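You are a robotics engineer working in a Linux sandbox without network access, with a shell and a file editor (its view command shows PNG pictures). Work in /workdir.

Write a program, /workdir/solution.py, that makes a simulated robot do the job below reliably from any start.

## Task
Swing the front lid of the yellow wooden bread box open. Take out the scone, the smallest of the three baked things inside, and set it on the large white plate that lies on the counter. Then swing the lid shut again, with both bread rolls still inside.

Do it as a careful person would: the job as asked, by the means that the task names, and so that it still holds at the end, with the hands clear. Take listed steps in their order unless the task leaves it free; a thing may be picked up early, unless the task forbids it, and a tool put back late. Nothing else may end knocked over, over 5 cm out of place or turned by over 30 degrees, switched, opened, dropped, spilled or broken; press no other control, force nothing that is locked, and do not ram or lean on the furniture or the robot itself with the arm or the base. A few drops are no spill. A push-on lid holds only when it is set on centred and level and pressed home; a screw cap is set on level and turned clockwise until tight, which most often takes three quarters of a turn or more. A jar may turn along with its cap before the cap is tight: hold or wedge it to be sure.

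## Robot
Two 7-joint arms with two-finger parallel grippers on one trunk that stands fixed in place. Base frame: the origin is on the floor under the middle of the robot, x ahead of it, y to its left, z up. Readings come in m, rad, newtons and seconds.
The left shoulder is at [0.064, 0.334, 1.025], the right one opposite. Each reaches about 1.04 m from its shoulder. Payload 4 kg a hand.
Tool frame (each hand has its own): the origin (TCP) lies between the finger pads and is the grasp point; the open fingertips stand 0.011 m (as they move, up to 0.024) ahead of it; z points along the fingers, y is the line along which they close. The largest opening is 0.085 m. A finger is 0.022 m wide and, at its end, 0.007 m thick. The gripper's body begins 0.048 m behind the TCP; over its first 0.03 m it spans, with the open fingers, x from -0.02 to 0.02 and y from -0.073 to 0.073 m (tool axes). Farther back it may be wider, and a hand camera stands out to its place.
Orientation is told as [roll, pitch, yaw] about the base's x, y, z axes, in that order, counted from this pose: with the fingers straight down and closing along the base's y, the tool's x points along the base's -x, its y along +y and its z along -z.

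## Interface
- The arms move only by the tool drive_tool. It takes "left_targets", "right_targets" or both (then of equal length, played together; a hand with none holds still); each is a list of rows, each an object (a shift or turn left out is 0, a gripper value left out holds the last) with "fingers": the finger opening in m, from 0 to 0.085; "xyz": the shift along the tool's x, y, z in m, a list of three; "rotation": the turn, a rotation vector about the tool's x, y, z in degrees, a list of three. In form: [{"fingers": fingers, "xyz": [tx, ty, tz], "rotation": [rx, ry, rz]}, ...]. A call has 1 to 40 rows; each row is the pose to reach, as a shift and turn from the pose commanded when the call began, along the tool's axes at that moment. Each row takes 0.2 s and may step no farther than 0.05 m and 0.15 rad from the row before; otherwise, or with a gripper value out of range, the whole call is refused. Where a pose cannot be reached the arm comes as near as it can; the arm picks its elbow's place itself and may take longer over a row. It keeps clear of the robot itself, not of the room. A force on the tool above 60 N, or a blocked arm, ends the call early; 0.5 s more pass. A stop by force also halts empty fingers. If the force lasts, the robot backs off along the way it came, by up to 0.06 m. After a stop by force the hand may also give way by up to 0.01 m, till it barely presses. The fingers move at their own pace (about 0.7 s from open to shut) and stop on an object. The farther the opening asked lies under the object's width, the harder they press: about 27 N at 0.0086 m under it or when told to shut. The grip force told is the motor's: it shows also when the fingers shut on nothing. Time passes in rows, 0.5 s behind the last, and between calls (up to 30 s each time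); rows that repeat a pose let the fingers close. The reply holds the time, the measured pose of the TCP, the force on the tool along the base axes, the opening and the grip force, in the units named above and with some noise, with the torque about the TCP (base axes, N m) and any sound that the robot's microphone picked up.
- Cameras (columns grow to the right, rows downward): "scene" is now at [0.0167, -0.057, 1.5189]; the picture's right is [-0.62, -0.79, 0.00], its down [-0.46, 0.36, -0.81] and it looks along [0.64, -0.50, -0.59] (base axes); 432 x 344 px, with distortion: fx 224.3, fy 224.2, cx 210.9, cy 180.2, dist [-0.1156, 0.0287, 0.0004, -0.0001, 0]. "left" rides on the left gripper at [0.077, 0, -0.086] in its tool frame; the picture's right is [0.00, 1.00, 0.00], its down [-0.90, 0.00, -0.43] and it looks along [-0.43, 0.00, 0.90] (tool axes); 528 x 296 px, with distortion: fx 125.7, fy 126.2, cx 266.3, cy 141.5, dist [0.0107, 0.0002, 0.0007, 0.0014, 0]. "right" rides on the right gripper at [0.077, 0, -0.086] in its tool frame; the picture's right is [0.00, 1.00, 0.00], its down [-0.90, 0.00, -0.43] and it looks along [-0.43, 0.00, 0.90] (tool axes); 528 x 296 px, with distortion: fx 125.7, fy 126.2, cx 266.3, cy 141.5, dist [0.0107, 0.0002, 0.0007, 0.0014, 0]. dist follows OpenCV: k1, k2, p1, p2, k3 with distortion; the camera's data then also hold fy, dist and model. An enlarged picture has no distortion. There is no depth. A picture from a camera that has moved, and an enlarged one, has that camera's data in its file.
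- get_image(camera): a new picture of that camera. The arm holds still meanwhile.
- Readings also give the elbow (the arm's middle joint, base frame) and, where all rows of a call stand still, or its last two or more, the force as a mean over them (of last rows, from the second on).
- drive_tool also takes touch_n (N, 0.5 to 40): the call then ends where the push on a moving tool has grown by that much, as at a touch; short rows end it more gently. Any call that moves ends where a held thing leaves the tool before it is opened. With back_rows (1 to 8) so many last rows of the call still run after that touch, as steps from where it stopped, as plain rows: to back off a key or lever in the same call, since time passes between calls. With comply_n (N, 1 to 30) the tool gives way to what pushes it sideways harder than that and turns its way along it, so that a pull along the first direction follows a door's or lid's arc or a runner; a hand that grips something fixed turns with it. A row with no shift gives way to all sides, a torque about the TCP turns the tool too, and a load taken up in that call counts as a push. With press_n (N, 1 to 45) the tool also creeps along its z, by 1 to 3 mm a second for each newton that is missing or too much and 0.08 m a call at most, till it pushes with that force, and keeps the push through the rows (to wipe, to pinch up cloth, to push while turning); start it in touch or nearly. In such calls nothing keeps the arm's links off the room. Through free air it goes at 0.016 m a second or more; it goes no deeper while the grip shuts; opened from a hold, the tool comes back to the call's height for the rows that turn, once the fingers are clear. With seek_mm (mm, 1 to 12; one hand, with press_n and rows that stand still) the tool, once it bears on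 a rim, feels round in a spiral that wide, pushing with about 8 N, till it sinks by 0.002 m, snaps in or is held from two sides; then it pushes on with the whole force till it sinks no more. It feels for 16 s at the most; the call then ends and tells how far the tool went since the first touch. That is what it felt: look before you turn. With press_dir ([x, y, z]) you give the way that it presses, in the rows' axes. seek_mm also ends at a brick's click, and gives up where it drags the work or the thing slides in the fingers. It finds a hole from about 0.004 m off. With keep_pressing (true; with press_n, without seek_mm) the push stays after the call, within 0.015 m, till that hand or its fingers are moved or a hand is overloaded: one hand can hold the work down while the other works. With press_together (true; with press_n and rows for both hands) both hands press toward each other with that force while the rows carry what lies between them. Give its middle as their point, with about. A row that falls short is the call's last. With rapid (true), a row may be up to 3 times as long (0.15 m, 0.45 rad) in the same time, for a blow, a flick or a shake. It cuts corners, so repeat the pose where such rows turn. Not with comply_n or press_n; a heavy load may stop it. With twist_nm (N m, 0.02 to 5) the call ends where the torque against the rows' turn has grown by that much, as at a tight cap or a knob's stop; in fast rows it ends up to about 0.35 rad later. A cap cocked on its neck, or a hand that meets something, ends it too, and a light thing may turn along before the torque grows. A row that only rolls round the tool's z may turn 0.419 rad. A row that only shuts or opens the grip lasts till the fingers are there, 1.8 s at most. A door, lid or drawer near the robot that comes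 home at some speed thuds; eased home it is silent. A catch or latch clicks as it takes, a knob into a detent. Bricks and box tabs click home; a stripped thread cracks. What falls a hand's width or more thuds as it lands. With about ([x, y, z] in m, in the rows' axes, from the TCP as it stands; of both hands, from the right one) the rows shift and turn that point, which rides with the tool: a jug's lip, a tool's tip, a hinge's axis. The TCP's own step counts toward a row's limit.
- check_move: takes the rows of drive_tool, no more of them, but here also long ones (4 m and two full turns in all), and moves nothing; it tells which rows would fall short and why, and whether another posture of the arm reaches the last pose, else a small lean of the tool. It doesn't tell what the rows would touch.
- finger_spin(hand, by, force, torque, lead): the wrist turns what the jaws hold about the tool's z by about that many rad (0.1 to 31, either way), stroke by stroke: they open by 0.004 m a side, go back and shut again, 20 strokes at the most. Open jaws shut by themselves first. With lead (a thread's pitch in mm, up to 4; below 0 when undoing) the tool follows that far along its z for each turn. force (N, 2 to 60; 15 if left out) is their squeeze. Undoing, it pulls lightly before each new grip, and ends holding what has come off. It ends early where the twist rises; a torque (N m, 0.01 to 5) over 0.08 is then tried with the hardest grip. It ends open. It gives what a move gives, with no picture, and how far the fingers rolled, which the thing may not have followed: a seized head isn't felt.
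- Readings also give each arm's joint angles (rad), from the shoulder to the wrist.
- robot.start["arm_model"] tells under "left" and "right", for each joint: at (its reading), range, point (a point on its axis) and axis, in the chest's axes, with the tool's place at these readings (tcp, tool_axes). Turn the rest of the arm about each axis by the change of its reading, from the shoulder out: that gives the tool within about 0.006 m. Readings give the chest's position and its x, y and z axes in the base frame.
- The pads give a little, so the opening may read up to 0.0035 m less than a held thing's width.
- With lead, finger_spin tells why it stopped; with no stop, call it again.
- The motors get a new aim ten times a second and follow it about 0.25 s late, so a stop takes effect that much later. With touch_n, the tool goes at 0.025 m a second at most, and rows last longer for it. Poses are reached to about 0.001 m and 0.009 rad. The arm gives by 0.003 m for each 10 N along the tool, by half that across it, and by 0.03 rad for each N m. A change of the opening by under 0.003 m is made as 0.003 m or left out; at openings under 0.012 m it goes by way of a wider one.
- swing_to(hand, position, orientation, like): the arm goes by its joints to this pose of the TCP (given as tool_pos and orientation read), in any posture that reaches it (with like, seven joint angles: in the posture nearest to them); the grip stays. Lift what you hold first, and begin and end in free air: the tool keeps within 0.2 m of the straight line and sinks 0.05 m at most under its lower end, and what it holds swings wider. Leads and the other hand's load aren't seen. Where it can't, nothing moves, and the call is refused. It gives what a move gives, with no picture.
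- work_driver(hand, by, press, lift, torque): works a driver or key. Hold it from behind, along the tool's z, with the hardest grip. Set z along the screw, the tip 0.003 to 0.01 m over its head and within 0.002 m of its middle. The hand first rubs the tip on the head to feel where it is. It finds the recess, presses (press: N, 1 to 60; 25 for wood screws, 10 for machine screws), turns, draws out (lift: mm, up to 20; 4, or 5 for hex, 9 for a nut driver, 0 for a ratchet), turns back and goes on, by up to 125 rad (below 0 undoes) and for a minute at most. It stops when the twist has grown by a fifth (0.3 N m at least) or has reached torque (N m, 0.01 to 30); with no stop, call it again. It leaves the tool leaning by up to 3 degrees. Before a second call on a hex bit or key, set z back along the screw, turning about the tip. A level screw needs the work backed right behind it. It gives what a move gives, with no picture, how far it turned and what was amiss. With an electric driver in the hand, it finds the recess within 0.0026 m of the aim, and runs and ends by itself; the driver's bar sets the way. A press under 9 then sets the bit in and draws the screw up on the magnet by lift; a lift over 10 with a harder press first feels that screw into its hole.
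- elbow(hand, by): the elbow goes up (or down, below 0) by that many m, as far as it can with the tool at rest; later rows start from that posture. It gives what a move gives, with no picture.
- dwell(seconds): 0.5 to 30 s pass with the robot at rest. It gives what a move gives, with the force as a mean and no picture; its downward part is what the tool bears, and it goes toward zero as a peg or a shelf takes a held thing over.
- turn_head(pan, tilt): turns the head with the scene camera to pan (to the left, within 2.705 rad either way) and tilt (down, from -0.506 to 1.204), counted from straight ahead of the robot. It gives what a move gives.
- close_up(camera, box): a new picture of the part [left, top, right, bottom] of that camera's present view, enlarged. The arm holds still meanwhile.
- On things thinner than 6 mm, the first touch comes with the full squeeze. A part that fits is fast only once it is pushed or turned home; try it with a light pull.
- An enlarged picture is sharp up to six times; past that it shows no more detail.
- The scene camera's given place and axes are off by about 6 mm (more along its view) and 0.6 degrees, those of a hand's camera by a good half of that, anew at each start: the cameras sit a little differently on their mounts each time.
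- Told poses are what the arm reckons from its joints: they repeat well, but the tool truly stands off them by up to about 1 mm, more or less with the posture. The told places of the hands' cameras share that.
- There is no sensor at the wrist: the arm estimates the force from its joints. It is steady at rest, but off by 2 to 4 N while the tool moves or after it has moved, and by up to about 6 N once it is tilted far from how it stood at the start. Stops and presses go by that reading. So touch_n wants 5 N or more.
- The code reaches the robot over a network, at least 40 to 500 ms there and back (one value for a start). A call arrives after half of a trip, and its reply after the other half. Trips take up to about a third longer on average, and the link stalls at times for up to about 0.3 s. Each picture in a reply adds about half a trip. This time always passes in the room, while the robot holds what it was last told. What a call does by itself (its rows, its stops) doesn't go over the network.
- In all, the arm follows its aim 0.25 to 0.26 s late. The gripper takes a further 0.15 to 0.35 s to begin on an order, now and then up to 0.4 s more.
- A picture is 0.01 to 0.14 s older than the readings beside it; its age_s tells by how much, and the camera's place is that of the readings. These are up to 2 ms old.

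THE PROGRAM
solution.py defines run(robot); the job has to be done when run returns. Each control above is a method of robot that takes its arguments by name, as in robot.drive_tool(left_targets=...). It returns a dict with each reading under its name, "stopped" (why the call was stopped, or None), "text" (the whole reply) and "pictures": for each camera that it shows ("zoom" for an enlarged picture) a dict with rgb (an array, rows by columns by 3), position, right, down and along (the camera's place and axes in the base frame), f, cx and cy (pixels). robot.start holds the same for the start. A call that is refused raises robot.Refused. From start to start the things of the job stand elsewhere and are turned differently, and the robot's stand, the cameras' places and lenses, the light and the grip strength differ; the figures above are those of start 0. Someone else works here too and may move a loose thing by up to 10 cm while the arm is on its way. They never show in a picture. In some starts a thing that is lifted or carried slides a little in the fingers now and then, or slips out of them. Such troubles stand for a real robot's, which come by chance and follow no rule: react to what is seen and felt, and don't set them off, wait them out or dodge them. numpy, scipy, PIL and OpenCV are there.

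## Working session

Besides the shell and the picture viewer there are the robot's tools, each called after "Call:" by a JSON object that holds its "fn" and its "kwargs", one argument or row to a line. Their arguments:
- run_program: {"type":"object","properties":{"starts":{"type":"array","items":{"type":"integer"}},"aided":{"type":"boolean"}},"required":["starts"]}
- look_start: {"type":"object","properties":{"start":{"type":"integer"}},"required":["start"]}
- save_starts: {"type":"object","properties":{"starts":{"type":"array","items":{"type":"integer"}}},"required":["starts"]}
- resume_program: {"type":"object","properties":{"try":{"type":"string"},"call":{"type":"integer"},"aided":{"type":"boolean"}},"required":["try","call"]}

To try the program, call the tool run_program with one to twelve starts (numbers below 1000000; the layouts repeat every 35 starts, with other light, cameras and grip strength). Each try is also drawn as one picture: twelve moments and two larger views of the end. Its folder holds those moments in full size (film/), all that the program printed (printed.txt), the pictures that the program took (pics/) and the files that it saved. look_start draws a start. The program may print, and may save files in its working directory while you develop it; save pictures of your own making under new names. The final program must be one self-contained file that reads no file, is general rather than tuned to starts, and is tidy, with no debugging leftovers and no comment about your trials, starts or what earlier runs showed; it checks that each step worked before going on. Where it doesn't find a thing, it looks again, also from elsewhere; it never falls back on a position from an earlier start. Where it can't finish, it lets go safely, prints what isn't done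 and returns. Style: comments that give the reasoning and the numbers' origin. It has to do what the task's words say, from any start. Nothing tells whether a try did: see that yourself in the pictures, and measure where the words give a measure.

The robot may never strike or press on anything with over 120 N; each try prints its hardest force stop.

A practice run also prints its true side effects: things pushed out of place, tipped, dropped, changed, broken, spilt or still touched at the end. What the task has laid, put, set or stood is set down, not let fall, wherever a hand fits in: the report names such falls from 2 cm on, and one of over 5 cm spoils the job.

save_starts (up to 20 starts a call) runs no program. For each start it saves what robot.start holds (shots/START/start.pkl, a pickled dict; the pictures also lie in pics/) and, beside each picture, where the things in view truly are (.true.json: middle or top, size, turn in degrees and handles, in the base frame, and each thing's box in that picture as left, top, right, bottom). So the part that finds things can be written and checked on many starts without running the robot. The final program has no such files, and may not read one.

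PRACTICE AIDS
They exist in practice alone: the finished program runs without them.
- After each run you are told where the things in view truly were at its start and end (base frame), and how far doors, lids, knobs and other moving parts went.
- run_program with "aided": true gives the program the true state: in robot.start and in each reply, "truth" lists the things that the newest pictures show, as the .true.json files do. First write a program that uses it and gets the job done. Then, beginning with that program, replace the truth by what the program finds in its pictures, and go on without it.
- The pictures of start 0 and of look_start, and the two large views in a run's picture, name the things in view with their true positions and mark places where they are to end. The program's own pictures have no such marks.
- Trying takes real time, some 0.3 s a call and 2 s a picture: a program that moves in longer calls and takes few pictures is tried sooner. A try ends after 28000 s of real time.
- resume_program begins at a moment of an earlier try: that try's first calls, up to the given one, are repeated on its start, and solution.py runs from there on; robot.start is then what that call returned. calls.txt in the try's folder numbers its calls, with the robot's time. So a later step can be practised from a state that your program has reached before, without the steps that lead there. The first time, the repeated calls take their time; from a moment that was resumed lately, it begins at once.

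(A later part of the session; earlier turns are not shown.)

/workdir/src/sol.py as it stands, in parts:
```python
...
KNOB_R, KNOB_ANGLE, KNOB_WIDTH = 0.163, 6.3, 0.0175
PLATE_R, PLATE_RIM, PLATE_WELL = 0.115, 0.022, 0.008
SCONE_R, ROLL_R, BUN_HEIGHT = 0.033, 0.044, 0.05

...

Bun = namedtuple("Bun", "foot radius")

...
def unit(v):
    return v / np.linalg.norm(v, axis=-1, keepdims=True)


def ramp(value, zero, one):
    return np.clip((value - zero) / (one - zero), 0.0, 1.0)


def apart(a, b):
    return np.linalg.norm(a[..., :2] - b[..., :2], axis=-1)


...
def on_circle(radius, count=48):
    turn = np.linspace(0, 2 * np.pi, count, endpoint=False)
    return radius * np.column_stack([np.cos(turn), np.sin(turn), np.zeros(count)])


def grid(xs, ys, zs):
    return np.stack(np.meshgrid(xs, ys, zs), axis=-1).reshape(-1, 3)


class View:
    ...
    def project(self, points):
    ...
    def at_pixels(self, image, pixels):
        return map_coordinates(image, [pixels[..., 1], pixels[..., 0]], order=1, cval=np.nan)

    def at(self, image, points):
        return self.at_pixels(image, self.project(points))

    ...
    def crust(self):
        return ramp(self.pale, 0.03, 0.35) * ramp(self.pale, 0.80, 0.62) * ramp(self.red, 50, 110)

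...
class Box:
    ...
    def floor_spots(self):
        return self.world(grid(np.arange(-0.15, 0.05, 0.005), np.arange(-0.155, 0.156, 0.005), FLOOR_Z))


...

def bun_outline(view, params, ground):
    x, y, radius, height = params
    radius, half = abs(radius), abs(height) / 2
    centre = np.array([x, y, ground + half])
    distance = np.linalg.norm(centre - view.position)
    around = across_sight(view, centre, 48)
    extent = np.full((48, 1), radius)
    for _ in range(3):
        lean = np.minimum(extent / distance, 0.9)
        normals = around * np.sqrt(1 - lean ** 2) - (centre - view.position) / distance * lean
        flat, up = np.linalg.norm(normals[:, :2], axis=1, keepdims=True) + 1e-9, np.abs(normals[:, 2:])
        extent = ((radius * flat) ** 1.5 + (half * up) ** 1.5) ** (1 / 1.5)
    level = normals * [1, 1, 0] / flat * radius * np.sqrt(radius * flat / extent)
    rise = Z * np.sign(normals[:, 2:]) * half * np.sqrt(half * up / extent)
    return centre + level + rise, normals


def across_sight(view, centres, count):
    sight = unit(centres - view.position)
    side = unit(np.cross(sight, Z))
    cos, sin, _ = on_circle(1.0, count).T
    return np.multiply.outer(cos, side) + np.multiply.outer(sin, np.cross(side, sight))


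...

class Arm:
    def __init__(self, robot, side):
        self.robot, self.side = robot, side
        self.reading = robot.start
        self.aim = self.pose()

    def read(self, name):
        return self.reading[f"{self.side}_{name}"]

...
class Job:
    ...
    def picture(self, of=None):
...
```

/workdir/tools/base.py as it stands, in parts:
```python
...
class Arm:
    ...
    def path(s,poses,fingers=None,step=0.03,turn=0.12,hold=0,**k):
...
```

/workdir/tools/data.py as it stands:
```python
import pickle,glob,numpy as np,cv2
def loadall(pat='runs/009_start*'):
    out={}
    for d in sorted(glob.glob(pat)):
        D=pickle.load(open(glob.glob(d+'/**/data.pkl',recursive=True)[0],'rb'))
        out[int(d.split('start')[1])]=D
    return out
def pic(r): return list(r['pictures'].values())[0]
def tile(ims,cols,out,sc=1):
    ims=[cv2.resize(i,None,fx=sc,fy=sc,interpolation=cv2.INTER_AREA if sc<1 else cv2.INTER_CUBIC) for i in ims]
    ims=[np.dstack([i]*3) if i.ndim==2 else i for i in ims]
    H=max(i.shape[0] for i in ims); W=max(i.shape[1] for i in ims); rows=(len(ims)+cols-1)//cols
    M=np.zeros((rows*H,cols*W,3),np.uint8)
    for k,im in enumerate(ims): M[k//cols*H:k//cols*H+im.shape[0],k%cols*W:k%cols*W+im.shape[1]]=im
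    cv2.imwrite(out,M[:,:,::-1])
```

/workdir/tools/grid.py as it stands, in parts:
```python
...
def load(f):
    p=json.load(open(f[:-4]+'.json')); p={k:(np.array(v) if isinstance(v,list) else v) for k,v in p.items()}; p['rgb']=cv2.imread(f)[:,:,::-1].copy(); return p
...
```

Call:
{"fn": "resume_program", "kwargs": {
  "try": "010_start6",
  "call": 26,
  "aided": true
}}

```text
start 6: the program ran to its end; ended at 92 s after 30 calls; force stops 0; side effects: none; picture: runs/012_start6/film.png
truly, at the start (base frame, m): bread box lid middle [0.878, -0.25, 1.016], turned to -0.0 degrees (shut 0.0, open 50.0); supper plate middle [0.613, -0.284, 0.921], turned -113.0 degrees; front right burner knob middle [0.442, 0.17, 0.838], turned to 0.0 degrees (shut 0.0, open 200.0); front right burner grate middle [0.61, 0.232, 0.932], turned -90.0 degrees; back right burner knob middle [0.442, 0.248, 0.838], turned to 0.0 degrees (shut 0.0, open 200.0)
truly, at the end (base frame, m): bread box lid middle [0.979, -0.25, 1.068], turned to 49.6 degrees (shut 0.0, open 50.0); scone middle [0.628, -0.273, 0.939], turned -42.0 degrees; supper plate middle [0.613, -0.284, 0.921], turned -113.0 degrees; corner chest top drawer middle [0.685, -0.399, 0.752], slid to 0.0 (shut 0.0, open 0.4); cabinet light switch middle [0.802, -0.23, 1.313], slid to 0.0 (shut 0.0, open 0.014); left cancel key middle [0.822, -0.555, 0.955], slid to -0.0 (shut 0.0, open 0.003); bread roll middle [0.97, -0.25, 0.953]; bread box middle [0.95, -0.25, 1.001], turned -90.0 degrees; bread roll middle [0.97, -0.36, 0.953]; left toaster lever middle [0.886, -0.546, 1.046], slid to -0.0 (shut 0.0, open 0.066); toast shade dial middle [0.815, -0.605, 0.96], turned to 0.0 degrees (shut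 0.0, open 240.0); creamer middle [0.985, -0.215, 1.131], turned -90.0 degrees; toothpick jar middle [1.0, -0.28, 1.134], turned -90.0 degrees; honey bottle middle [0.99, -0.37, 1.163], turned -90.0 degrees; front right burner grate middle [0.61, 0.232, 0.932], turned -90.0 degrees; butter dish middle [0.99, -0.117, 1.095], turned -86.0 degrees
truly, parts that move: bread box lid turns from 0 (shut) to 50 (open) degrees: -0 at the start, -0 to 49.6 on the way, 49.6 at the end; front right burner knob turns from 0 (shut) to 200 (open) degrees: 0 at the start, 0 to 0 on the way, 0 at the end; back right burner knob turns from 0 (shut) to 200 (open) degrees: 0 at the start, 0 to 0 on the way, 0 at the end; extinguisher lever turns from 0 (shut) to 14 (open) degrees: -0 at the start, -0 to -0 on the way, -0 at the end; cabinet light switch slides from 0 (shut) to 14 (open) mm: 0 at the start, 0 to 0 on the way, 0 at the end; corner chest top drawer slides from 0 (shut) to 400 (open) mm: 0 at the start, 0 to 0 on the way, 0 at the end; left toaster lever slides from 0 (shut) to 66 (open) mm: -0 at the start, -0 to -0 on the way, -0 at the end; toast shade dial turns from 0 (shut) to 240 (open) degrees: 0 at the start, 0 to 0 on the way, 0 at the end
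0.061 50.7 [ 0.9617 -0.1425  0.964 ] F [0.1, 0.1, 1.3] w 0.0617 2.1  the held thing left the tool; the comma
     scone [0.973, -0.141, 0.954] rel [ 11.3   1.5 -10. ] -89.0 2 [0.069, 0.068, 0.048]
pull 53.4 [ 0.9013 -0.1497  0.9645] F [2.5, 0.0, 0.7] w 0.0612 1.5 
     scone [0.921, -0.147, 0.954] rel [ 19.7   2.7 -10.5] -76.0 1 [0.069, 0.068, 0.048]
     scone [0.921, -0.147, 0.954] rel [ 19.5   2.7 -10.5] -76.0 0 [0.069, 0.068, 0.048]
in 60.6 [ 0.9222 -0.1467  0.9561] F [-1.1, 0.4, 1.2] w 0.0852 0.1 
     scone [0.921, -0.147, 0.954] rel [-1.2 -0.3 -2.1] -76.0 0 [0.069, 0.068, 0.048]
0.068 63.0 [ 0.9222 -0.1468  0.9559] F [-1.2, 0.3, 1.2] w 0.0679 0.0 
   dwell 64.9 [ 0.9222 -0.1468  0.9559] F [-1.2, 0.3, 1.1] w 0.0679 0.0 
0.064 66.8 [ 0.9221 -0.1469  0.956 ] F [-1.3, -0.2, 1.2] w 0.0641 0.3 
   dwell 68.6 [ 0.9221 -0.1469  0.956 ] F [-1.1, -0.2, 1.2] w 0.0643 0.2 
0.06 70.3 [ 0.923  -0.147   0.9562] F [-1.6, 0.1, 0.6] w 0.0691 1.4  the held thing left the tool; the comma
   dwell 72.1 [ 0.9228 -0.1467  0.9567] F [-1.6, 1.5, 0.3] w 0.06 1.3 
0.057 73.8 [ 0.9224 -0.1465  0.9567] F [-1.9, 1.7, 1.9] w 0.0569 3.4 
   dwell 75.6 [ 0.9225 -0.1466  0.9563] F [-1.5, 1.8, 2.0] w 0.0569 2.7 
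     scone [0.922, -0.146, 0.954] rel [-0.5  0.6 -2.3] -73.0 1 [0.069, 0.068, 0.048]
lift 77.5 [ 0.9232 -0.1473  0.964 ] F [0.0, 0.6, -0.9] w 0.0564 2.8 
     scone [0.922, -0.147, 0.962] rel [-1.2  0.3 -2. ] -73.0 1 [0.069, 0.068, 0.048]
pull 80.7 [ 0.7832 -0.1643  0.9646] F [0.4, 0.3, -1.4] w 0.0564 2.2 
     scone [0.782, -0.164, 0.962] rel [-1.2  0.3 -2.6] -73.0 1 [0.069, 0.068, 0.048]
hover 85.4 [ 0.6123 -0.2843  0.9721] F [1.0, -0.9, -0.4] w 0.0559 1.5 : the held thing left the tool; the comm
     scone [0.608, -0.287, 0.95] rel [ -4.3  -2.7 -22.1] -46.0 45 [0.069, 0.068, 0.048]
down 87.1 [ 0.6133 -0.2835  0.9716] F [0.8, -1.8, 0.4] w 0.0559 1.5  the force on the tool changed by as muc
     scone [0.608, -0.286, 0.95] rel [ -5.3  -2.5 -21.6] -44.0 41 [0.069, 0.068, 0.048]
open 89.3 [ 0.612  -0.284   0.9719] F [-0.6, -1.2, 0.7] w 0.0852 0.1 
     scone [0.628, -0.273, 0.939] rel [ 16.   11.  -32.9] -42.0 0 [0.069, 0.068, 0.048]
     scone [0.628, -0.273, 0.939] rel [ 15.2  11.3 -93.2] -42.0 0 [0.069, 0.068, 0.048]
```

```bash
cd /workdir && cat runs/012_start6/printed.txt | head -12; ls runs/012_start6/pics | grep png
```

```text
0.061 50.7 [ 0.9617 -0.1425  0.964 ] F [0.1, 0.1, 1.3] w 0.0617 2.1  the held thing left the tool; the comma
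     scone [0.973, -0.141, 0.954] rel [ 11.3   1.5 -10. ] -89.0 2 [0.069, 0.068, 0.048]
pull 53.4 [ 0.9013 -0.1497  0.9645] F [2.5, 0.0, 0.7] w 0.0612 1.5 
     scone [0.921, -0.147, 0.954] rel [ 19.7   2.7 -10.5] -76.0 1 [0.069, 0.068, 0.048]
     scone [0.921, -0.147, 0.954] rel [ 19.5   2.7 -10.5] -76.0 0 [0.069, 0.068, 0.048]
in 60.6 [ 0.9222 -0.1467  0.9561] F [-1.1, 0.4, 1.2] w 0.0852 0.1 
     scone [0.921, -0.147, 0.954] rel [-1.2 -0.3 -2.1] -76.0 0 [0.069, 0.068, 0.048]
0.068 63.0 [ 0.9222 -0.1468  0.9559] F [-1.2, 0.3, 1.2] w 0.0679 0.0 
   dwell 64.9 [ 0.9222 -0.1468  0.9559] F [-1.2, 0.3, 1.1] w 0.0679 0.0 
0.064 66.8 [ 0.9221 -0.1469  0.956 ] F [-1.3, -0.2, 1.2] w 0.0641 0.3 
   dwell 68.6 [ 0.9221 -0.1469  0.956 ] F [-1.1, -0.2, 1.2] w 0.0643 0.2 
0.06 70.3 [ 0.923  -0.147   0.9562] F [-1.6, 0.1, 0.6] w 0.0691 1.4  the held thing left the tool; the comma
037_right.png
039_right.png
042_right.png
045_right.png
057_right.png
059_right.png
062_right.png
064_right.png
067_right.png
069_right.png
071_right.png
```

```bash
cd /workdir && cat >> tools/data.py <<'E'
import json
def loadpic(path):
    p=json.load(open(path[:-4]+'.json')); p={k:(np.array(v) if isinstance(v,list) else v) for k,v in p.items()}
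    p['rgb']=cv2.imread(path)[:,:,::-1].copy(); return p
E
cat runs/010_start6/pics/057_zoom.json; cat > tools/t1.py <<'E'
import sys,time; sys.path[:0]=['tools','src']
from data import *
from sol import *
A=loadall(); C=pickle.load(open('tools/C.pkl','rb'))
ims=[]
for p in [loadpic('runs/010_start6/pics/057_zoom.png'),pic(A[0]['inz']),pic(A[12]['inz']),pic(A[24]['in2z']),pic(A[9]['inz'])]:
    v=View(p); c=(slice(60,220),slice(140,420))
    ims+=[p['rgb'][c],(v.crust()*255).astype(np.uint8)[c],np.clip(v.blue+0.6*v.red,0,255).astype(np.uint8)[c],np.clip(v.blue*2.5,0,255).astype(np.uint8)[c]]
tile(ims,4,'view/a.png',1.4)
E
python tools/t1.py
```

```text
{"position": [0.6575, -0.2498, 1.117], "right": [-0.0044, -1.0, -0.0027], "down": [-0.7171, 0.005, -0.697], "along": [0.697, -0.0011, -0.7171], "f": 199.0, "cx": 265.4, "cy": 166.8, "age_s": 0.037}
```

View /workdir/view/a.png

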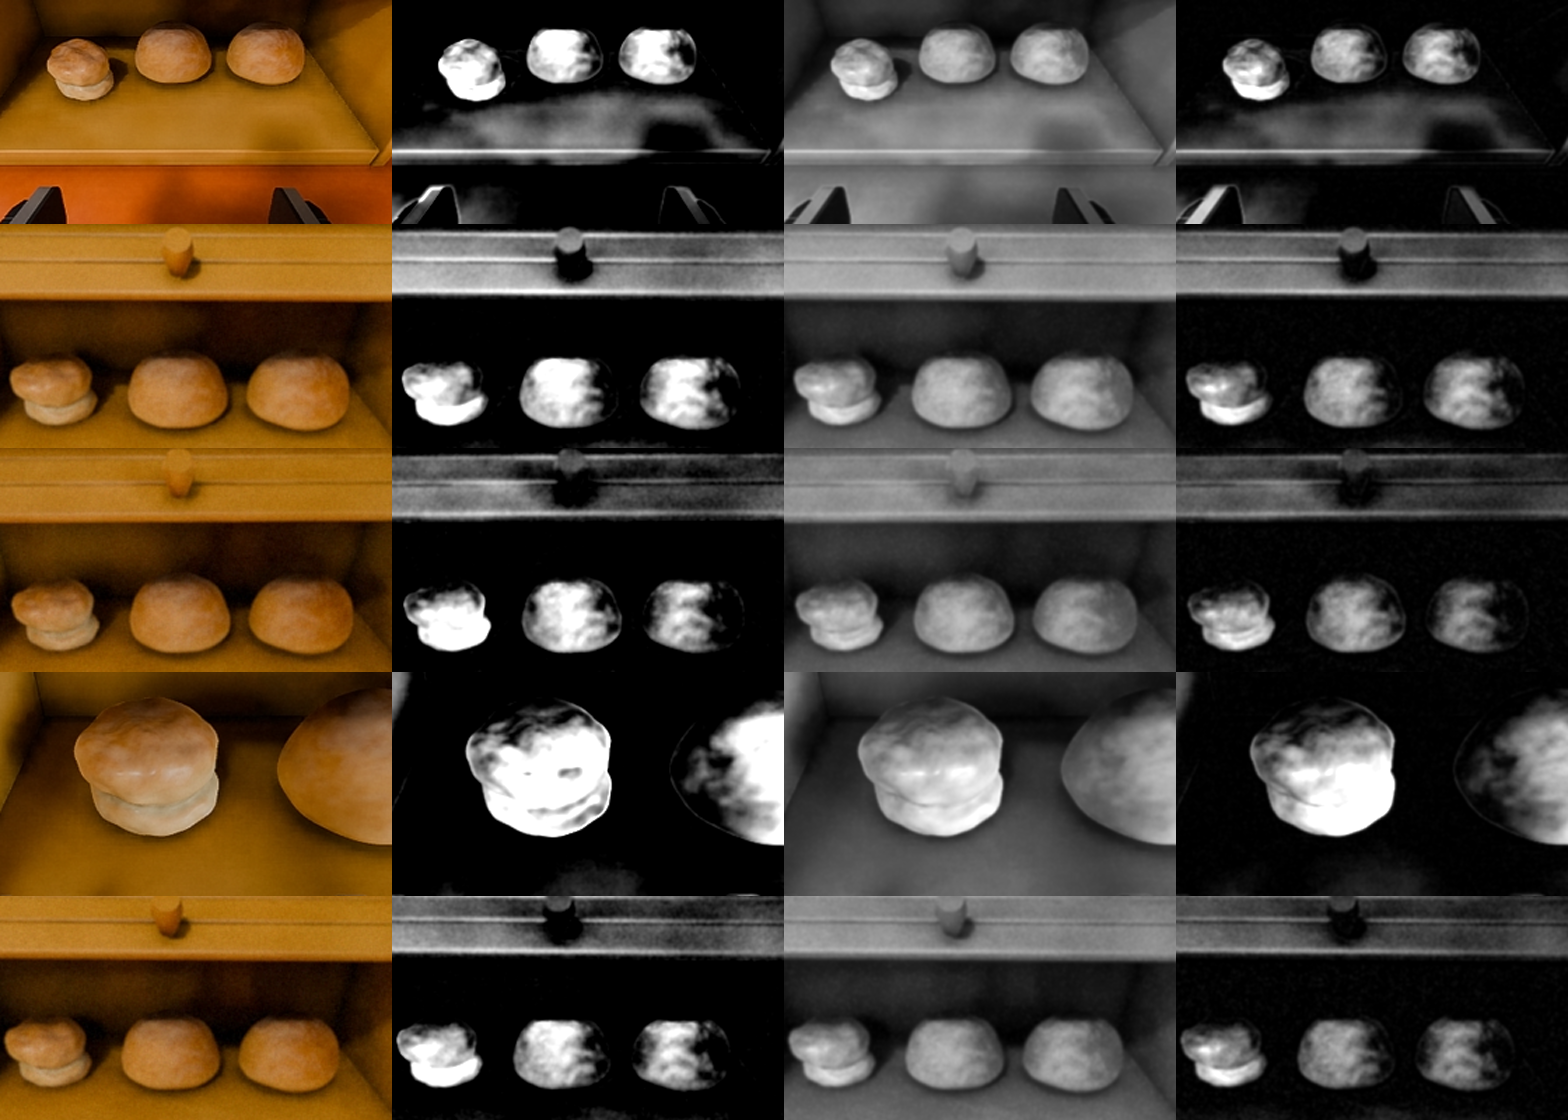

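```bash
cd /workdir && cat > tools/t1.py <<'E'
import sys,time; sys.path[:0]=['tools','src']
from data import *
from sol import *
import sol
np.set_printoptions(precision=1,suppress=True,linewidth=200)
A=loadall(); C=pickle.load(open('tools/C.pkl','rb'))
def T(r,n): return [t for t in r['truth'] if t['name']==n][0]
def draw(v,P,col=(0,255,0),im=None):
    im=v.picture['rgb'].copy() if im is None else im
    for u in v.project(P): cv2.circle(im,tuple((u*16).round().astype(int)),10,col,-1,cv2.LINE_AA,4)
    return im
H=0.047;D=0.002;CAP=40
def fit(view,spot):
    fits=[]
    shifts=grid(np.arange(-0.03,0.0301,0.002),np.arange(-0.03,0.0301,0.002),0.0)
    for radius in np.arange(0.027,0.05,0.002):
        points,normals=bun_outline(view,[*spot[:2],radius,H],spot[2])
        inner,outer=(view.project(points+shifts[:,None]+side*D*normals) for side in (-1,1))
        d=np.sqrt(sum((view.at_pixels(c,inner)-view.at_pixels(c,outer))**2 for c in view.rgb.transpose(2,0,1)))
        sc=np.minimum(np.nan_to_num(d)/CAP,1).mean(1)
        fits.append((sc.max(),radius,spot+shifts[sc.argmax()]))
    return max(fits,key=lambda f:f[0]),[round(f[0],2) for f in fits]
def search(view,spots):
    crust=view.crust(); centres=spots+Z*0.025; around=across_sight(view,centres,12)
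    inner=np.mean([view.at(crust,centres+r*around) for r in (0.008,0.016,0.022)],axis=(0,1))
    score=np.nan_to_num(inner-np.nan_to_num(view.at(crust,centres+0.05*around),nan=0.3).mean(axis=0))
    out=[]
    while score.max()>0.2 and len(out)<6:
        s=spots[score.argmax()]; k=score.max(); (q,r,p),al=fit(view,s); out.append((k,q,r,p,al))
        score[(apart(spots,s)<0.05)|(apart(spots,p)<0.06)]=0
    return out
ims=[]
cases=[]
for s,Dd in A.items():
    b,m=C[s]; b=Box(b.params); o=np.array(T(Dd['ready'],'bread box lid')['pivot']); sc=np.array(T(Dd['in'],'scone')['centre'])+b.hinge-o
    for n in ('inz','in2z'): cases.append((f'{s}{n}',View(pic(Dd[n]),m),b.floor_spots(),sc))
b=Box([0.9853,-0.2504,0.9302,-0.2]); m=np.array([0.003,0.0063,0.0049,-0.004,0.0055,-0.0005])
for n,x in (('022_zoom',.97),('028_zoom',.97),('030_zoom',.97),('057_zoom',.925)): cases.append((n,View(loadpic(f'runs/010_start6/pics/{n}.png'),m),b.floor_spots(),np.array([x,-.14,0])))
cases.append(('plate',View(loadpic('runs/012_start6/pics/071_right.png'),m),np.array([0.613,-0.284,0.914])+grid(np.arange(-.1,.1,.005),np.arange(-.1,.1,.005),0.),np.array([0.628,-0.273,0])))
for n,v,sp,sc in cases:
    t=time.time(); f=search(v,sp); im=None
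    print(n,round(time.time()-t,1),' | '.join(f'{k:.2f} {q:.2f} r{r*1000:.0f} {(p-sc)[:2]*1000}' for k,q,r,p,al in f))
    for k,q,r,p,al in f: im=draw(v,bun_outline(v,[*p[:2],r,H],p[2])[0],im=im)
    ims.append(v.picture['rgb'] if im is None else im)
tile(ims[-9:],3,'view/a.png',1)
E
python tools/t1.py
```

```text
0inz 0.6 0.94 0.99 r43 [  -8. -110.] | 0.87 0.99 r43 [  -7.7 -218.1] | 0.85 0.93 r31 [-9.3  1.9] | 0.36 0.44 r27 [  25.  -103.9] | 0.36 0.48 r27 [  20.4 -214.9] | 0.30 0.63 r37 [ -29.8 -215.2]
0in2z 0.3 0.91 0.92 r39 [ -11.  -107.1] | 0.81 0.91 r29 [-10.3  -1.1] | 0.28 0.52 r29 [  10.1 -125.9]
1inz 0.6 0.94 0.98 r43 [  -8. -112.] | 0.90 0.91 r33 [-11.2  -3.1] | 0.79 0.98 r43 [  -7.9 -218. ] | 0.35 0.45 r49 [ 20.  -76.9] | 0.31 0.42 r37 [  20.2 -226.9] | 0.30 0.57 r27 [ -34.9 -223.1]
1in2z 0.3 0.89 0.90 r39 [ -11. -107.] | 0.87 0.90 r31 [-10.2  -1.1] | 0.27 0.51 r27 [  10. -126.]
12inz 0.5 0.93 0.89 r35 [-5.9 -0.3] | 0.90 0.98 r43 [  -8.  -110.2] | 0.65 0.98 r43 [  -5.2 -219.2] | 0.36 0.51 r27 [-45.7 -15.8] | 0.35 0.52 r27 [ -40.  -125.7] | 0.31 0.59 r41 [ -29.3 -210.6]
12in2z 0.3 0.86 0.86 r29 [-12.9  -3.3] | 0.80 0.89 r41 [ -12.9 -104.1] | 0.21 0.43 r27 [  20.3 -130.7]
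22inz 0.5 0.98 0.97 r43 [  -9. -112.] | 0.97 0.89 r35 [-4.8 -0.9] | 0.86 0.97 r43 [  -8.2 -220. ] | 0.36 0.39 r43 [  28.8 -200.1] | 0.35 0.51 r29 [  20.  -114.1] | 0.27 0.59 r27 [ -40.  -125.8]
22in2z 0.3 0.98 0.86 r31 [-9.8 -1.9] | 0.94 0.91 r41 [ -16. -104.] | 0.36 0.61 r27 [   4.9 -127. ]
24inz 0.5 0.98 0.96 r43 [  -9.  -112.1] | 0.90 0.88 r35 [-5.4 -1.1] | 0.80 0.97 r43 [  -8.6 -219. ] | 0.38 0.51 r29 [  20.  -113.9] | 0.35 0.73 r27 [-30.3  -7.3] | 0.32 0.54 r47 [-124.9 -144.5]
24in2z 0.3 0.96 0.88 r43 [  -5.9 -107.1] | 0.93 0.87 r27 [-18.4  -6.1] | 0.31 0.57 r27 [  19.1 -125.9]
5inz 0.5 0.97 0.98 r43 [  -8. -112.] | 0.92 0.99 r43 [  -9.1 -219. ] | 0.89 0.89 r33 [-9.9 -3. ] | 0.37 0.43 r27 [  19.8 -216. ] | 0.33 0.45 r27 [  25.  -104.1] | 0.30 0.54 r27 [-39.9 -13.9]
5in2z 0.2 0.95 0.94 r39 [ -11. -108.] | 0.93 0.90 r29 [-9.9 -3. ]
8inz 0.5 0.96 0.99 r43 [  -8.  -110.9] | 0.94 0.89 r27 [-16.5  -4.8] | 0.88 0.98 r43 [ -10.5 -217.9] | 0.37 0.44 r37 [  19.4 -228.2] | 0.33 0.46 r27 [  25.  -104.2] | 0.31 0.73 r43 [ 7.7 -5.1]
8in2z 0.3 0.93 0.90 r29 [-13.5  -2.8] | 0.92 0.92 r39 [ -13.  -105.9] | 0.28 0.58 r27 [   4.8 -125.1]
9inz 0.5 0.88 0.91 r35 [-0.7  0.8] | 0.85 0.99 r45 [  -3.1 -112.1] | 0.69 0.99 r45 [  -3.3 -220.2] | 0.37 0.46 r49 [ 24.9 -78.7] | 0.36 0.52 r27 [-40.6 -14.6] | 0.34 0.56 r27 [ -35.  -124.6]
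9in2z 0.3 0.83 0.97 r41 [  -9.9 -110.1] | 0.82 0.94 r31 [-8.7 -4.2] | 0.25 0.41 r39 [  22.2 -143.8]
022_zoom 0.5 0.93 0.96 r43 [  -7.7 -112.3] | 0.92 0.92 r29 [-11.3  -0.3] | 0.87 0.97 r43 [  -8.  -218.3] | 0.35 0.43 r49 [ 20.4 -77.5] | 0.32 0.51 r29 [-41.4 -14.1] | 0.30 0.39 r47 [  42.9 -200.5]
028_zoom 0.3 0.90 0.90 r31 [-9.3 -1.3] | 0.78 0.69 r29 [ -8.7 -93.3] | 0.23 0.35 r27 [  15.3 -104.5]
030_zoom 0.2 0.89 0.87 r27 [-13.3  -3.3] | 0.83 0.75 r27 [ -19.7 -105.3]
057_zoom 0.5 0.94 0.96 r43 [  39.3 -112.3] | 0.91 0.97 r43 [  35.9 -219.3] | 0.86 0.95 r31 [  3.7 -13.2] | 0.34 0.43 r27 [  64.9 -216.5] | 0.33 0.39 r35 [  70.3 -112.5] | 0.28 0.51 r47 [ -75.8 -144.9]
plate 0.4 0.77 0.83 r33 [-3.  1.] | 0.47 0.68 r27 [ 43. -72.] | 0.36 0.32 r29 [108.  54.] | 0.33 0.60 r31 [-55.  25.]
```

View /workdir/view/a.png

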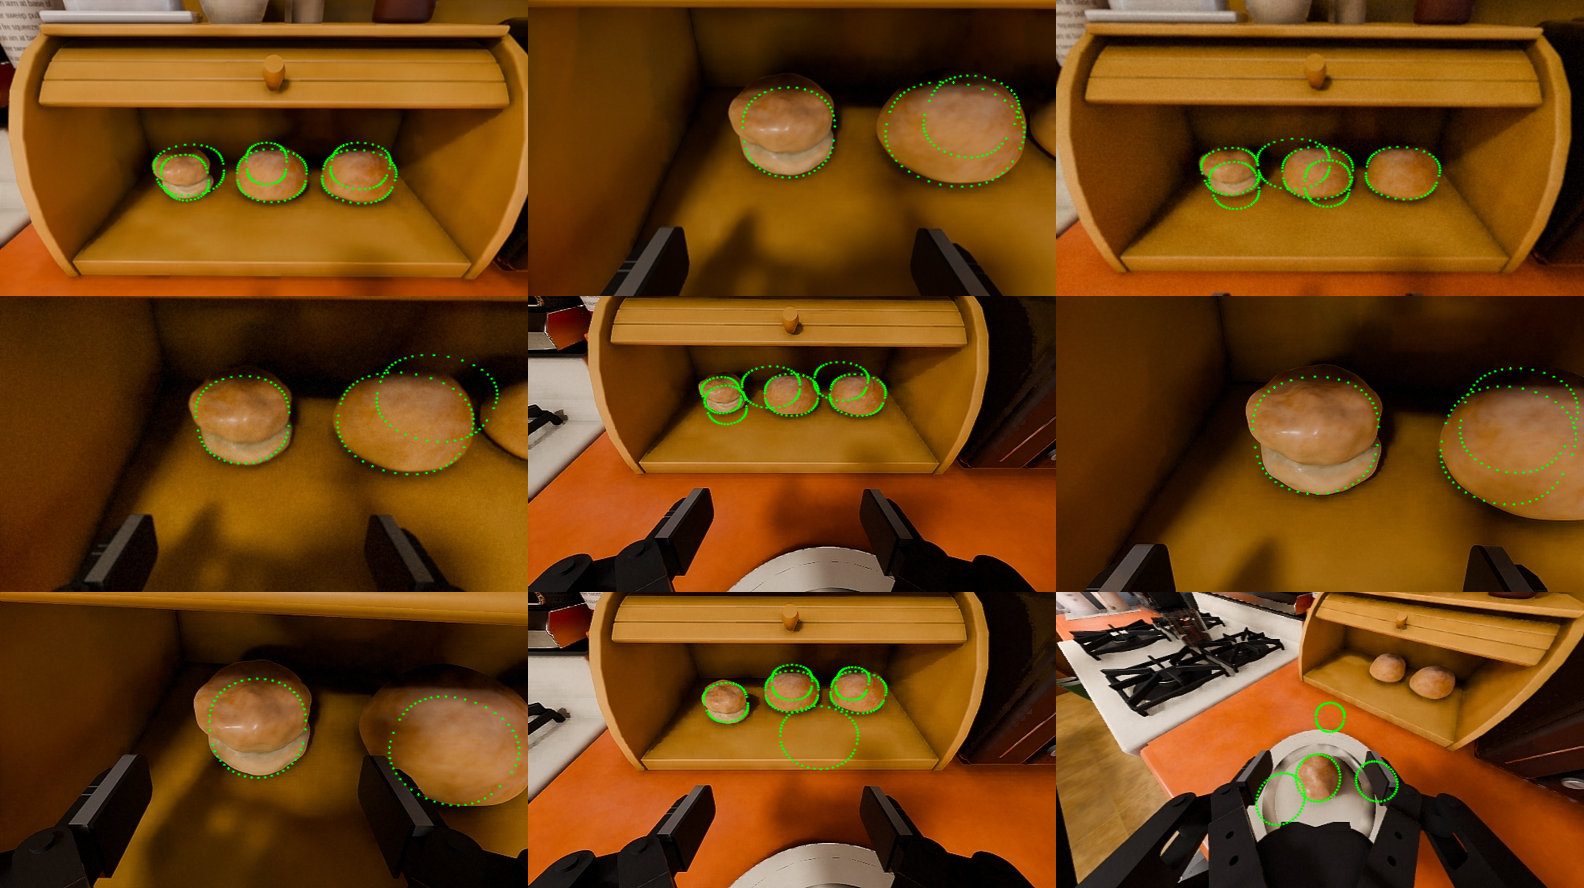

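```bash
cd /workdir && python - <<'E'
s=open('tools/t1.py').read()
s=s[:s.index("for n,v,sp,sc in cases:")]
s+='''
def outl(view,foot,radius,height,e):
    half=height/2; centre=foot+Z*half; distance=np.linalg.norm(centre-view.position)
    lean=radius/distance
    normals=across_sight(view,centre,48)*np.sqrt(1-lean**2)-(centre-view.position)/distance*lean
    flat,up=np.linalg.norm(normals[:,:2],axis=1,keepdims=True)+1e-9,np.abs(normals[:,2:])
    extent=((radius*flat)**e+(half*up)**e)**(1/e)
    return centre+normals*[1,1,0]/flat*radius*(radius*flat/extent)**(e-1)+Z*np.sign(normals[:,2:])*half*(half*up/extent)**(e-1),normals
def fit2(view,spot,radii,H,D,CAP,e):
    fits=[]
    shifts=grid(np.arange(-0.02,0.0201,0.002),np.arange(-0.014,0.0141,0.002),0.0)
    for radius in radii:
        points,normals=outl(view,spot,radius,H,e)
        inner,outer=(view.project(points+shifts[:,None]+side*D*normals) for side in (-1,1))
        d=np.sqrt(sum((view.at_pixels(c,inner)-view.at_pixels(c,outer))**2 for c in view.rgb.transpose(2,0,1)))
        sc=np.tanh(np.nan_to_num(d)/CAP).mean(1)
        fits.append((sc.max(),radius,spot+shifts[sc.argmax()]))
    return max(fits,key=lambda f:f[0])
import itertools
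cs=[c for c in cases if c[0] not in('057_zoom',)]
for e,H,D,CAP,radii in itertools.product((1.5,1.25),(0.046,0.05),(0.003,0.0045),(50,),([0.031],[0.033],np.arange(0.027,0.05,0.002))):
    E=[];Q=[];R=[]
    for n,v,sp,sc in cs:
        spot=np.array([sc[0]-.005,sc[1],sp[0,2]]); q,r,p=fit2(v,spot,radii,H,D,CAP,e); E.append((p-sc)[:2]*1000);Q.append(q);R.append(r)
    E=np.array(E); print(e,H,D,radii[0] if len(radii)==1 else 'free','mean',E[:-1].mean(0),'sd',E[:-1].std(0),'plate',E[-1],'q',round(min(Q),2),'r',round(min(R),3),round(max(R),3))
'''
open('tools/t3.py','w').write(s)
E
python tools/t3.py
```

```text
1.5 0.046 0.003 0.031 mean [-9.4 -0.9] sd [2.5 3.1] plate [-1.  0.] q 0.69 r 0.031 0.031
1.5 0.046 0.003 0.033 mean [-6.2 -0.6] sd [1.3 1.3] plate [-1.  0.] q 0.76 r 0.033 0.033
1.5 0.046 0.003 free mean [-5.8 -0.3] sd [2.5 1.3] plate [-1.  0.] q 0.76 r 0.031 0.035
1.5 0.046 0.0045 0.031 mean [-10.2  -0.2] sd [1.9 1.7] plate [-1.  0.] q 0.8 r 0.031 0.031
1.5 0.046 0.0045 0.033 mean [-8.2 -0.8] sd [2.2 1.3] plate [-3.  0.] q 0.82 r 0.033 0.033
1.5 0.046 0.0045 free mean [-8.9 -0.7] sd [2.3 1.5] plate [ 1. -2.] q 0.83 r 0.031 0.035
1.5 0.05 0.003 0.031 mean [-11.1  -1.8] sd [2.1 2.1] plate [-3.  0.] q 0.73 r 0.031 0.031
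1.5 0.05 0.003 0.033 mean [-7.7 -1.4] sd [1.7 1.1] plate [-3.  0.] q 0.76 r 0.033 0.033
1.5 0.05 0.003 free mean [-9.7 -0.9] sd [3.1 1.2] plate [-3.  0.] q 0.76 r 0.029 0.033
1.5 0.05 0.0045 0.031 mean [-12.3  -1.5] sd [2.4 1.6] plate [-3.  0.] q 0.82 r 0.031 0.031
1.5 0.05 0.0045 0.033 mean [-11.7  -2.5] sd [2.3 1.7] plate [-1. -2.] q 0.82 r 0.033 0.033
1.5 0.05 0.0045 free mean [-12.6  -1.6] sd [2.2 1.8] plate [ 1. -2.] q 0.84 r 0.029 0.035
1.25 0.046 0.003 0.031 mean [-5.5 -0.3] sd [1.1 1.5] plate [-3.  0.] q 0.76 r 0.031 0.031
1.25 0.046 0.003 0.033 mean [-3.4 -0.8] sd [1.4 1.2] plate [ 1. -2.] q 0.76 r 0.033 0.033
1.25 0.046 0.003 free mean [-4.6 -0.2] sd [2.2 1.4] plate [ 1. -2.] q 0.76 r 0.029 0.033
1.25 0.046 0.0045 0.031 mean [-8.1 -1.3] sd [1.6 1.3] plate [-3.  0.] q 0.83 r 0.031 0.031
1.25 0.046 0.0045 0.033 mean [-6.4 -1.5] sd [1.5 1.7] plate [ 1. -2.] q 0.84 r 0.033 0.033
1.25 0.046 0.0045 free mean [-8.5 -0.7] sd [1.9 1.3] plate [ 15. -14.] q 0.84 r 0.027 0.033
1.25 0.05 0.003 0.031 mean [-7.3 -1.2] sd [1.5 1.2] plate [-3.  0.] q 0.77 r 0.031 0.031
1.25 0.05 0.003 0.033 mean [-6.2 -1.5] sd [2.6 1.3] plate [ 1. -4.] q 0.68 r 0.033 0.033
1.25 0.05 0.003 free mean [-7.9 -1.6] sd [1.8 1.2] plate [-3.  0.] q 0.77 r 0.027 0.031
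1.25 0.05 0.0045 0.031 mean [-10.6  -2.1] sd [2.6 1.7] plate [-3.  0.] q 0.83 r 0.031 0.031
1.25 0.05 0.0045 0.033 mean [-8.5 -2.4] sd [4.1 2.5] plate [-1. -2.] q 0.81 r 0.033 0.033
1.25 0.05 0.0045 free mean [-12.2  -1.3] sd [2.1 1.5] plate [-1. -2.] q 0.84 r 0.027 0.033
```

```bash
cd /workdir && python - <<'E'
s=open('src/sol.py').read()
a=s.index('def bun_outline('); b=s.index('class Arm:')
s=s[:a]+'''def bun_outline(view, centres, radius):
    sight = centres - view.position
    lean = radius / np.maximum(np.linalg.norm(sight, axis=-1, keepdims=True), radius)
    sight = unit(sight)
    side = unit(np.cross(sight, Z))
    cos, sin, _ = on_circle(1.0, 36).T
    around = np.multiply.outer(cos, side) + np.multiply.outer(sin, np.cross(side, sight))
    normals = around * np.sqrt(1 - lean ** 2) - sight * lean
    wide = radius * np.linalg.norm(normals[..., :2], axis=-1, keepdims=True)
    high = BUN_HEIGHT / 2 * np.abs(normals[..., 2:])
    extent = (wide ** 1.25 + high ** 1.25) ** 0.8
    level = unit(normals * [1, 1, 0]) * radius * (wide / extent) ** 0.25
    rise = Z * np.sign(normals[..., 2:]) * BUN_HEIGHT / 2 * (high / extent) ** 0.25
    return centres + level + rise, normals


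def search_buns(view, feet):
    centres, crust = feet + Z * BUN_HEIGHT / 2, view.crust()
    scores = []
    for radius in (SCONE_R, ROLL_R):
        points, normals = bun_outline(view, centres, radius)
        inner, outer = view.project(points - 0.003 * normals), view.project(points + 0.003 * normals)
        change = [view.at_pixels(colour, inner) - view.at_pixels(colour, outer) for colour in view.rgb.transpose(2, 0, 1)]
        edge = np.tanh(np.nan_to_num(np.linalg.norm(change, axis=0)) / 50).mean(axis=0)
        inside = np.mean([view.at(crust, centres + part * (points[::3] - centres)) for part in (0.3, 0.7)], axis=(0, 1))
        scores.append(edge * ramp(np.nan_to_num(inside), 0.2, 0.55))
    score, small = np.maximum(*scores), scores[0] > scores[1]
    buns = []
    while score.max() > LEAST:
        best = score.argmax()
        print('  bun', feet[best], small[best], scores[0][best].round(2), scores[1][best].round(2))  # DEV
        buns.append(Bun(feet[best], small[best]))
        score[apart(feet, feet[best]) < 0.065] = 0
    return buns


LEAST = 0.66


'''+s[b:]
s=s.replace('Bun = namedtuple("Bun", "foot radius")','Bun = namedtuple("Bun", "foot small")')
s=s.replace("SCONE_R, ROLL_R, BUN_HEIGHT = 0.033, 0.044, 0.05","SCONE_R, ROLL_R, BUN_HEIGHT = 0.033, 0.043, 0.046")
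s=s.replace("0.115, 0.022, 0.008","0.115, 0.022, 0.005")
s=s.replace("return ramp(self.pale, 0.03, 0.35) * ramp(self.pale, 0.80, 0.62) * ramp(self.red, 50, 110)","return ramp(self.pale, 0.02, 0.15) * ramp(self.pale, 0.70, 0.58) * ramp(self.red, 50, 100)")
s=s.replace("np.arange(-0.15, 0.05, 0.005), np.arange(-0.155, 0.156, 0.005)","np.arange(-0.15, 0.05, 0.003), np.arange(-0.156, 0.157, 0.003)")
open('src/sol.py','w').write(s)
t=open('tools/t1.py').read()
t=t[:t.index("H=0.047")]+t[t.index("ims=[]\ncases"):t.index("for n,v,sp,sc in cases:")]+'''
sol.LEAST=0.4
import io,contextlib
for n,v,sp,sc in cases:
    t=time.time(); o=io.StringIO()
    with contextlib.redirect_stdout(o): f=search_buns(v,sp)
    print(n,round(time.time()-t,1),' | '.join(f'{(b.foot-sc)[:2]*1000} {" ".join(l.split()[-3:])}' for b,l in zip(f,o.getvalue().split("\\n"))))
'''
open('tools/t1.py','w').write(t)
E
python tools/t1.py
```

```text
0inz 0.2 [-3.3  0.9] True 0.88 0.38 | [ -12.  -110.1] False 0.74 0.85 | [   0.3 -221. ] False 0.56 0.85 | [-122.9 -149.4] False 0.4 0.5 | [-123.1  -74.4] False 0.33 0.48
0in2z 0.1 [-3.3  0.9] True 0.86 0.28 | [ -12.  -113.1] True 0.85 0.64
1inz 0.1 [-6.2 -2. ] True 0.88 0.41 | [ -15. -110.] False 0.73 0.84 | [ -11.8 -224. ] True 0.83 0.68 | [-129.  -140.2] False 0.4 0.48 | [-123.1  -59.2] False 0.38 0.44
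1in2z 0.1 [ -12. -113.] True 0.84 0.61 | [-6.2 -2. ] True 0.81 0.19
12inz 0.1 [-3.9  0.8] True 0.9 0.33 | [  -3.  -110.2] False 0.6 0.88 | [   0.9 -221.1] False 0.5 0.86
12in2z 0.1 [-0.9  0.9] True 0.86 0.33 | [ -12.  -110.2] True 0.8 0.66
22inz 0.1 [-5.8 -2. ] True 0.91 0.38 | [ -15.  -112.9] False 0.71 0.81 | [ -12.2 -223.9] True 0.8 0.67 | [-120.1 -157.7] False 0.43 0.53 | [-119.9  -64.7] False 0.4 0.51 | [57.2 21.9] False 0.21 0.43
22in2z 0.1 [-5.8 -2. ] True 0.89 0.25 | [ -18.  -109.9] True 0.79 0.63
24inz 0.1 [-6.4 -2.1] True 0.92 0.39 | [ -12.  -110.1] False 0.68 0.83 | [  -8.6 -218.1] False 0.54 0.78 | [-123.4   -2.5] False 0.46 0.59 | [-119.8 -158.5] False 0.45 0.55 | [-123.1  -74.5] False 0.38 0.51 | [-131.6 -224.5] False 0.42 0.48 | [53.5 25.1] False 0.19 0.42
24in2z 0.1 [-0.4  0.9] True 0.87 0.38 | [   0.  -110.1] False 0.36 0.8
5inz 0.1 [-5.9 -2. ] True 0.88 0.41 | [ -15. -110.] False 0.74 0.86 | [ -12.1 -224. ] True 0.84 0.72 | [-128.9  -16.8] False 0.5 0.56 | [-123.1 -151.8] False 0.46 0.51 | [-129.1 -220.8] True 0.49 0.46 | [-129.   -82.8] False 0.43 0.47
5in2z 0.1 [ -12. -113.] True 0.85 0.66 | [-5.9 -2. ] True 0.84 0.23
8inz 0.1 [-5.5 -1.9] True 0.9 0.41 | [ -15.  -109.9] False 0.73 0.86 | [ -12.6 -223.9] True 0.84 0.66 | [-131.6  -19.3] False 0.48 0.53 | [-120.2 -154.3] False 0.4 0.51 | [-131.9  -85.3] False 0.41 0.44
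8in2z 0.1 [-2.5  1.1] True 0.85 0.31 | [ -12.  -112.9] True 0.85 0.63
9inz 0.1 [-0.8  0.9] True 0.9 0.34 | [  -2.2 -221.1] False 0.6 0.88 | [   0.  -113.1] False 0.64 0.84
9in2z 0.1 [-3.7 -5.1] True 0.87 0.26 | [ -12.  -116.2] True 0.86 0.66
022_zoom 0.1 [0.7 0.7] True 0.87 0.34 | [ -12.1 -224.3] True 0.82 0.64 | [ -14.7 -110.3] False 0.72 0.8 | [-122.8 -142.9] False 0.37 0.5 | [-116.5  -64.9] False 0.35 0.46
028_zoom 0.1 [-5.3 -2.3] True 0.88 0.25 | [  -8.7 -101.3] True 0.61 0.0
030_zoom 0.1 [-2.3  0.7] True 0.86 0.24 | [ -11.7 -116.3] True 0.63 0.0
057_zoom 0.1 [  6.6 -11.2] True 0.86 0.45 | [  41.9 -221.3] False 0.59 0.84 | [  30.3 -110.3] False 0.72 0.82 | [-80.6 -85.9] False 0.44 0.52 | [-77.4 -19.9] False 0.35 0.52 | [ -71.9 -154.9] False 0.38 0.48
plate 0.0 [ 0. -1.] True 0.75 0.39
```

```bash
cd /workdir && python - <<'E'
s=open('src/sol.py').read()
a=s.index('def search_buns('); b=s.index('class Arm:')
s=s[:a]+'''def search_buns(view, feet):
    centres, crust = feet + Z * BUN_HEIGHT / 2, view.crust()
    found, free = [], np.ones(len(feet), bool)
    for radius in (ROLL_R, SCONE_R):
        points, normals = bun_outline(view, centres, radius)
        inner, outer = view.project(points - DD * normals), view.project(points + DD * normals)
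        change = [view.at_pixels(colour, inner) - view.at_pixels(colour, outer) for colour in view.rgb.transpose(2, 0, 1)]
        edge = np.tanh(np.nan_to_num(np.linalg.norm(change, axis=0)) / CAP).mean(axis=0)
        inside = np.mean([view.at(crust, centres + part * (points[::3] - centres)) for part in (0.3, 0.7)], axis=(0, 1))
        score = edge * ramp(np.nan_to_num(inside), 0.2, 0.55)
        found.append([])
        while (score * free).max() > LEAST:
            found[-1].append(feet[(score * free).argmax()])
            print('  bun', radius, found[-1][-1], (score * free).max().round(2))  # DEV
            free &= apart(feet, found[-1][-1]) > 0.06
        print('  next', (score * free).max().round(2))  # DEV
    return found


LEAST, DD, CAP, EE = 0.66, 0.003, 50, 1.5


'''+s[b:]
s=s.replace("(wide ** 1.25 + high ** 1.25) ** 0.8","(wide ** EE + high ** EE) ** (1 / EE)").replace("extent) ** 0.25","extent) ** (EE - 1)")
open('src/sol.py','w').write(s)
t=open('tools/t1.py').read()
t=t[:t.index("sol.LEAST")]+'''
import io,contextlib,itertools
for sol.EE,sol.DD,sol.CAP in itertools.product((1.5,1.4),(0.003,0.002),(50,35)):
  R=[];S=[];E=[];NR=[];NS=[];odd=[]
  for n,v,sp,sc in cases:
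    o=io.StringIO()
    with contextlib.redirect_stdout(o): rolls,scones=search_buns(v,sp)
    L=[l.split() for l in o.getvalue().split("\\n") if l]; nx=[float(l[-1]) for l in L if l[0]=='next']
    far='inz' in n or n in('022_zoom','057_zoom')
    if far: R+=[float(l[-1]) for l in L if l[1]=='0.043']; NR.append(nx[0]); NS.append(nx[1])
    S+=[float(l[-1]) for l in L if l[1]=='0.033'][:1]
    if len(scones)!=1 or (far and len(rolls)!=2): odd.append((n,len(rolls),len(scones)))
    if scones and n not in('057_zoom','plate'): E.append((scones[0]-sc)[:2]*1000)
  print(sol.EE,sol.DD,sol.CAP,'rolls min',min(R),'next',max(NR),'scone min',min(S),'next',max(NS),np.mean(E,0),np.std(E,0),odd)
'''
open('tools/t1.py','w').write(t)
E
python tools/t1.py
```

```text
1.5 0.003 50 rolls min 0.67 next 0.55 scone min 0.74 next 0.51 [-6.3 -0.6] [2.3 2. ] [('0inz', 3, 0), ('1inz', 3, 0), ('12inz', 3, 0), ('22inz', 3, 0), ('24inz', 3, 0), ('5inz', 3, 0), ('8inz', 3, 0), ('9inz', 3, 0), ('022_zoom', 3, 0), ('030_zoom', 0, 2), ('057_zoom', 3, 0)]
1.5 0.003 35 rolls min 0.75 next 0.63 scone min 0.74 next 0.6 [ -8.  -13.4] [ 2.3 35.4] [('0inz', 3, 0), ('1inz', 3, 0), ('12inz', 3, 0), ('22inz', 3, 0), ('24inz', 3, 0), ('24in2z', 2, 0), ('5inz', 3, 0), ('8inz', 3, 0), ('9inz', 3, 0), ('022_zoom', 3, 0), ('028_zoom', 0, 2), ('057_zoom', 3, 0), ('plate', 1, 0)]
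1.5 0.002 50 rolls min 0.67 next 0.63 scone min 0.73 next 0.41 [-7.  -1.6] [1.7 1.8] [('057_zoom', 3, 0), ('plate', 0, 0)]
1.5 0.002 35 rolls min 0.67 next 0.66 scone min 0.75 next 0.51 [-6.3 -0.8] [2.  1.9] [('0inz', 3, 0), ('1inz', 3, 0), ('12inz', 3, 0), ('24inz', 3, 0), ('5inz', 3, 0), ('8inz', 3, 0), ('022_zoom', 3, 0), ('030_zoom', 0, 2), ('057_zoom', 3, 0)]
1.4 0.003 50 rolls min 0.68 next 0.56 scone min 0.75 next 0.5 [-4.8 -0.9] [1.9 2. ] [('0inz', 3, 0), ('1inz', 3, 0), ('12inz', 3, 0), ('22inz', 3, 0), ('24inz', 3, 0), ('5inz', 3, 0), ('8inz', 3, 0), ('9inz', 3, 0), ('022_zoom', 3, 0), ('030_zoom', 0, 2), ('057_zoom', 3, 0)]
1.4 0.003 35 rolls min 0.76 next 0.65 scone min 0.75 next 0.59 [ -7.2 -15.2] [ 2.8 37.1] [('0inz', 3, 0), ('1inz', 3, 0), ('12inz', 3, 0), ('22inz', 3, 0), ('22in2z', 2, 0), ('24inz', 3, 0), ('24in2z', 2, 0), ('5inz', 3, 0), ('8inz', 3, 0), ('9inz', 3, 0), ('022_zoom', 3, 0), ('028_zoom', 0, 2), ('057_zoom', 3, 0), ('plate', 1, 0)]
1.4 0.002 50 rolls min 0.78 next 0.66 scone min 0.72 next 0.43 [-5.4 -1.6] [1.5 1.5] [('plate', 0, 0)]
1.4 0.002 35 rolls min 0.67 next 0.57 scone min 0.76 next 0.51 [-5.7 -0.6] [2.4 2. ] [('0inz', 3, 0), ('1inz', 3, 0), ('12inz', 3, 0), ('22inz', 3, 0), ('24inz', 3, 0), ('5inz', 3, 0), ('8inz', 3, 0), ('9inz', 3, 0), ('022_zoom', 3, 0), ('030_zoom', 0, 2), ('057_zoom', 3, 0)]
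```

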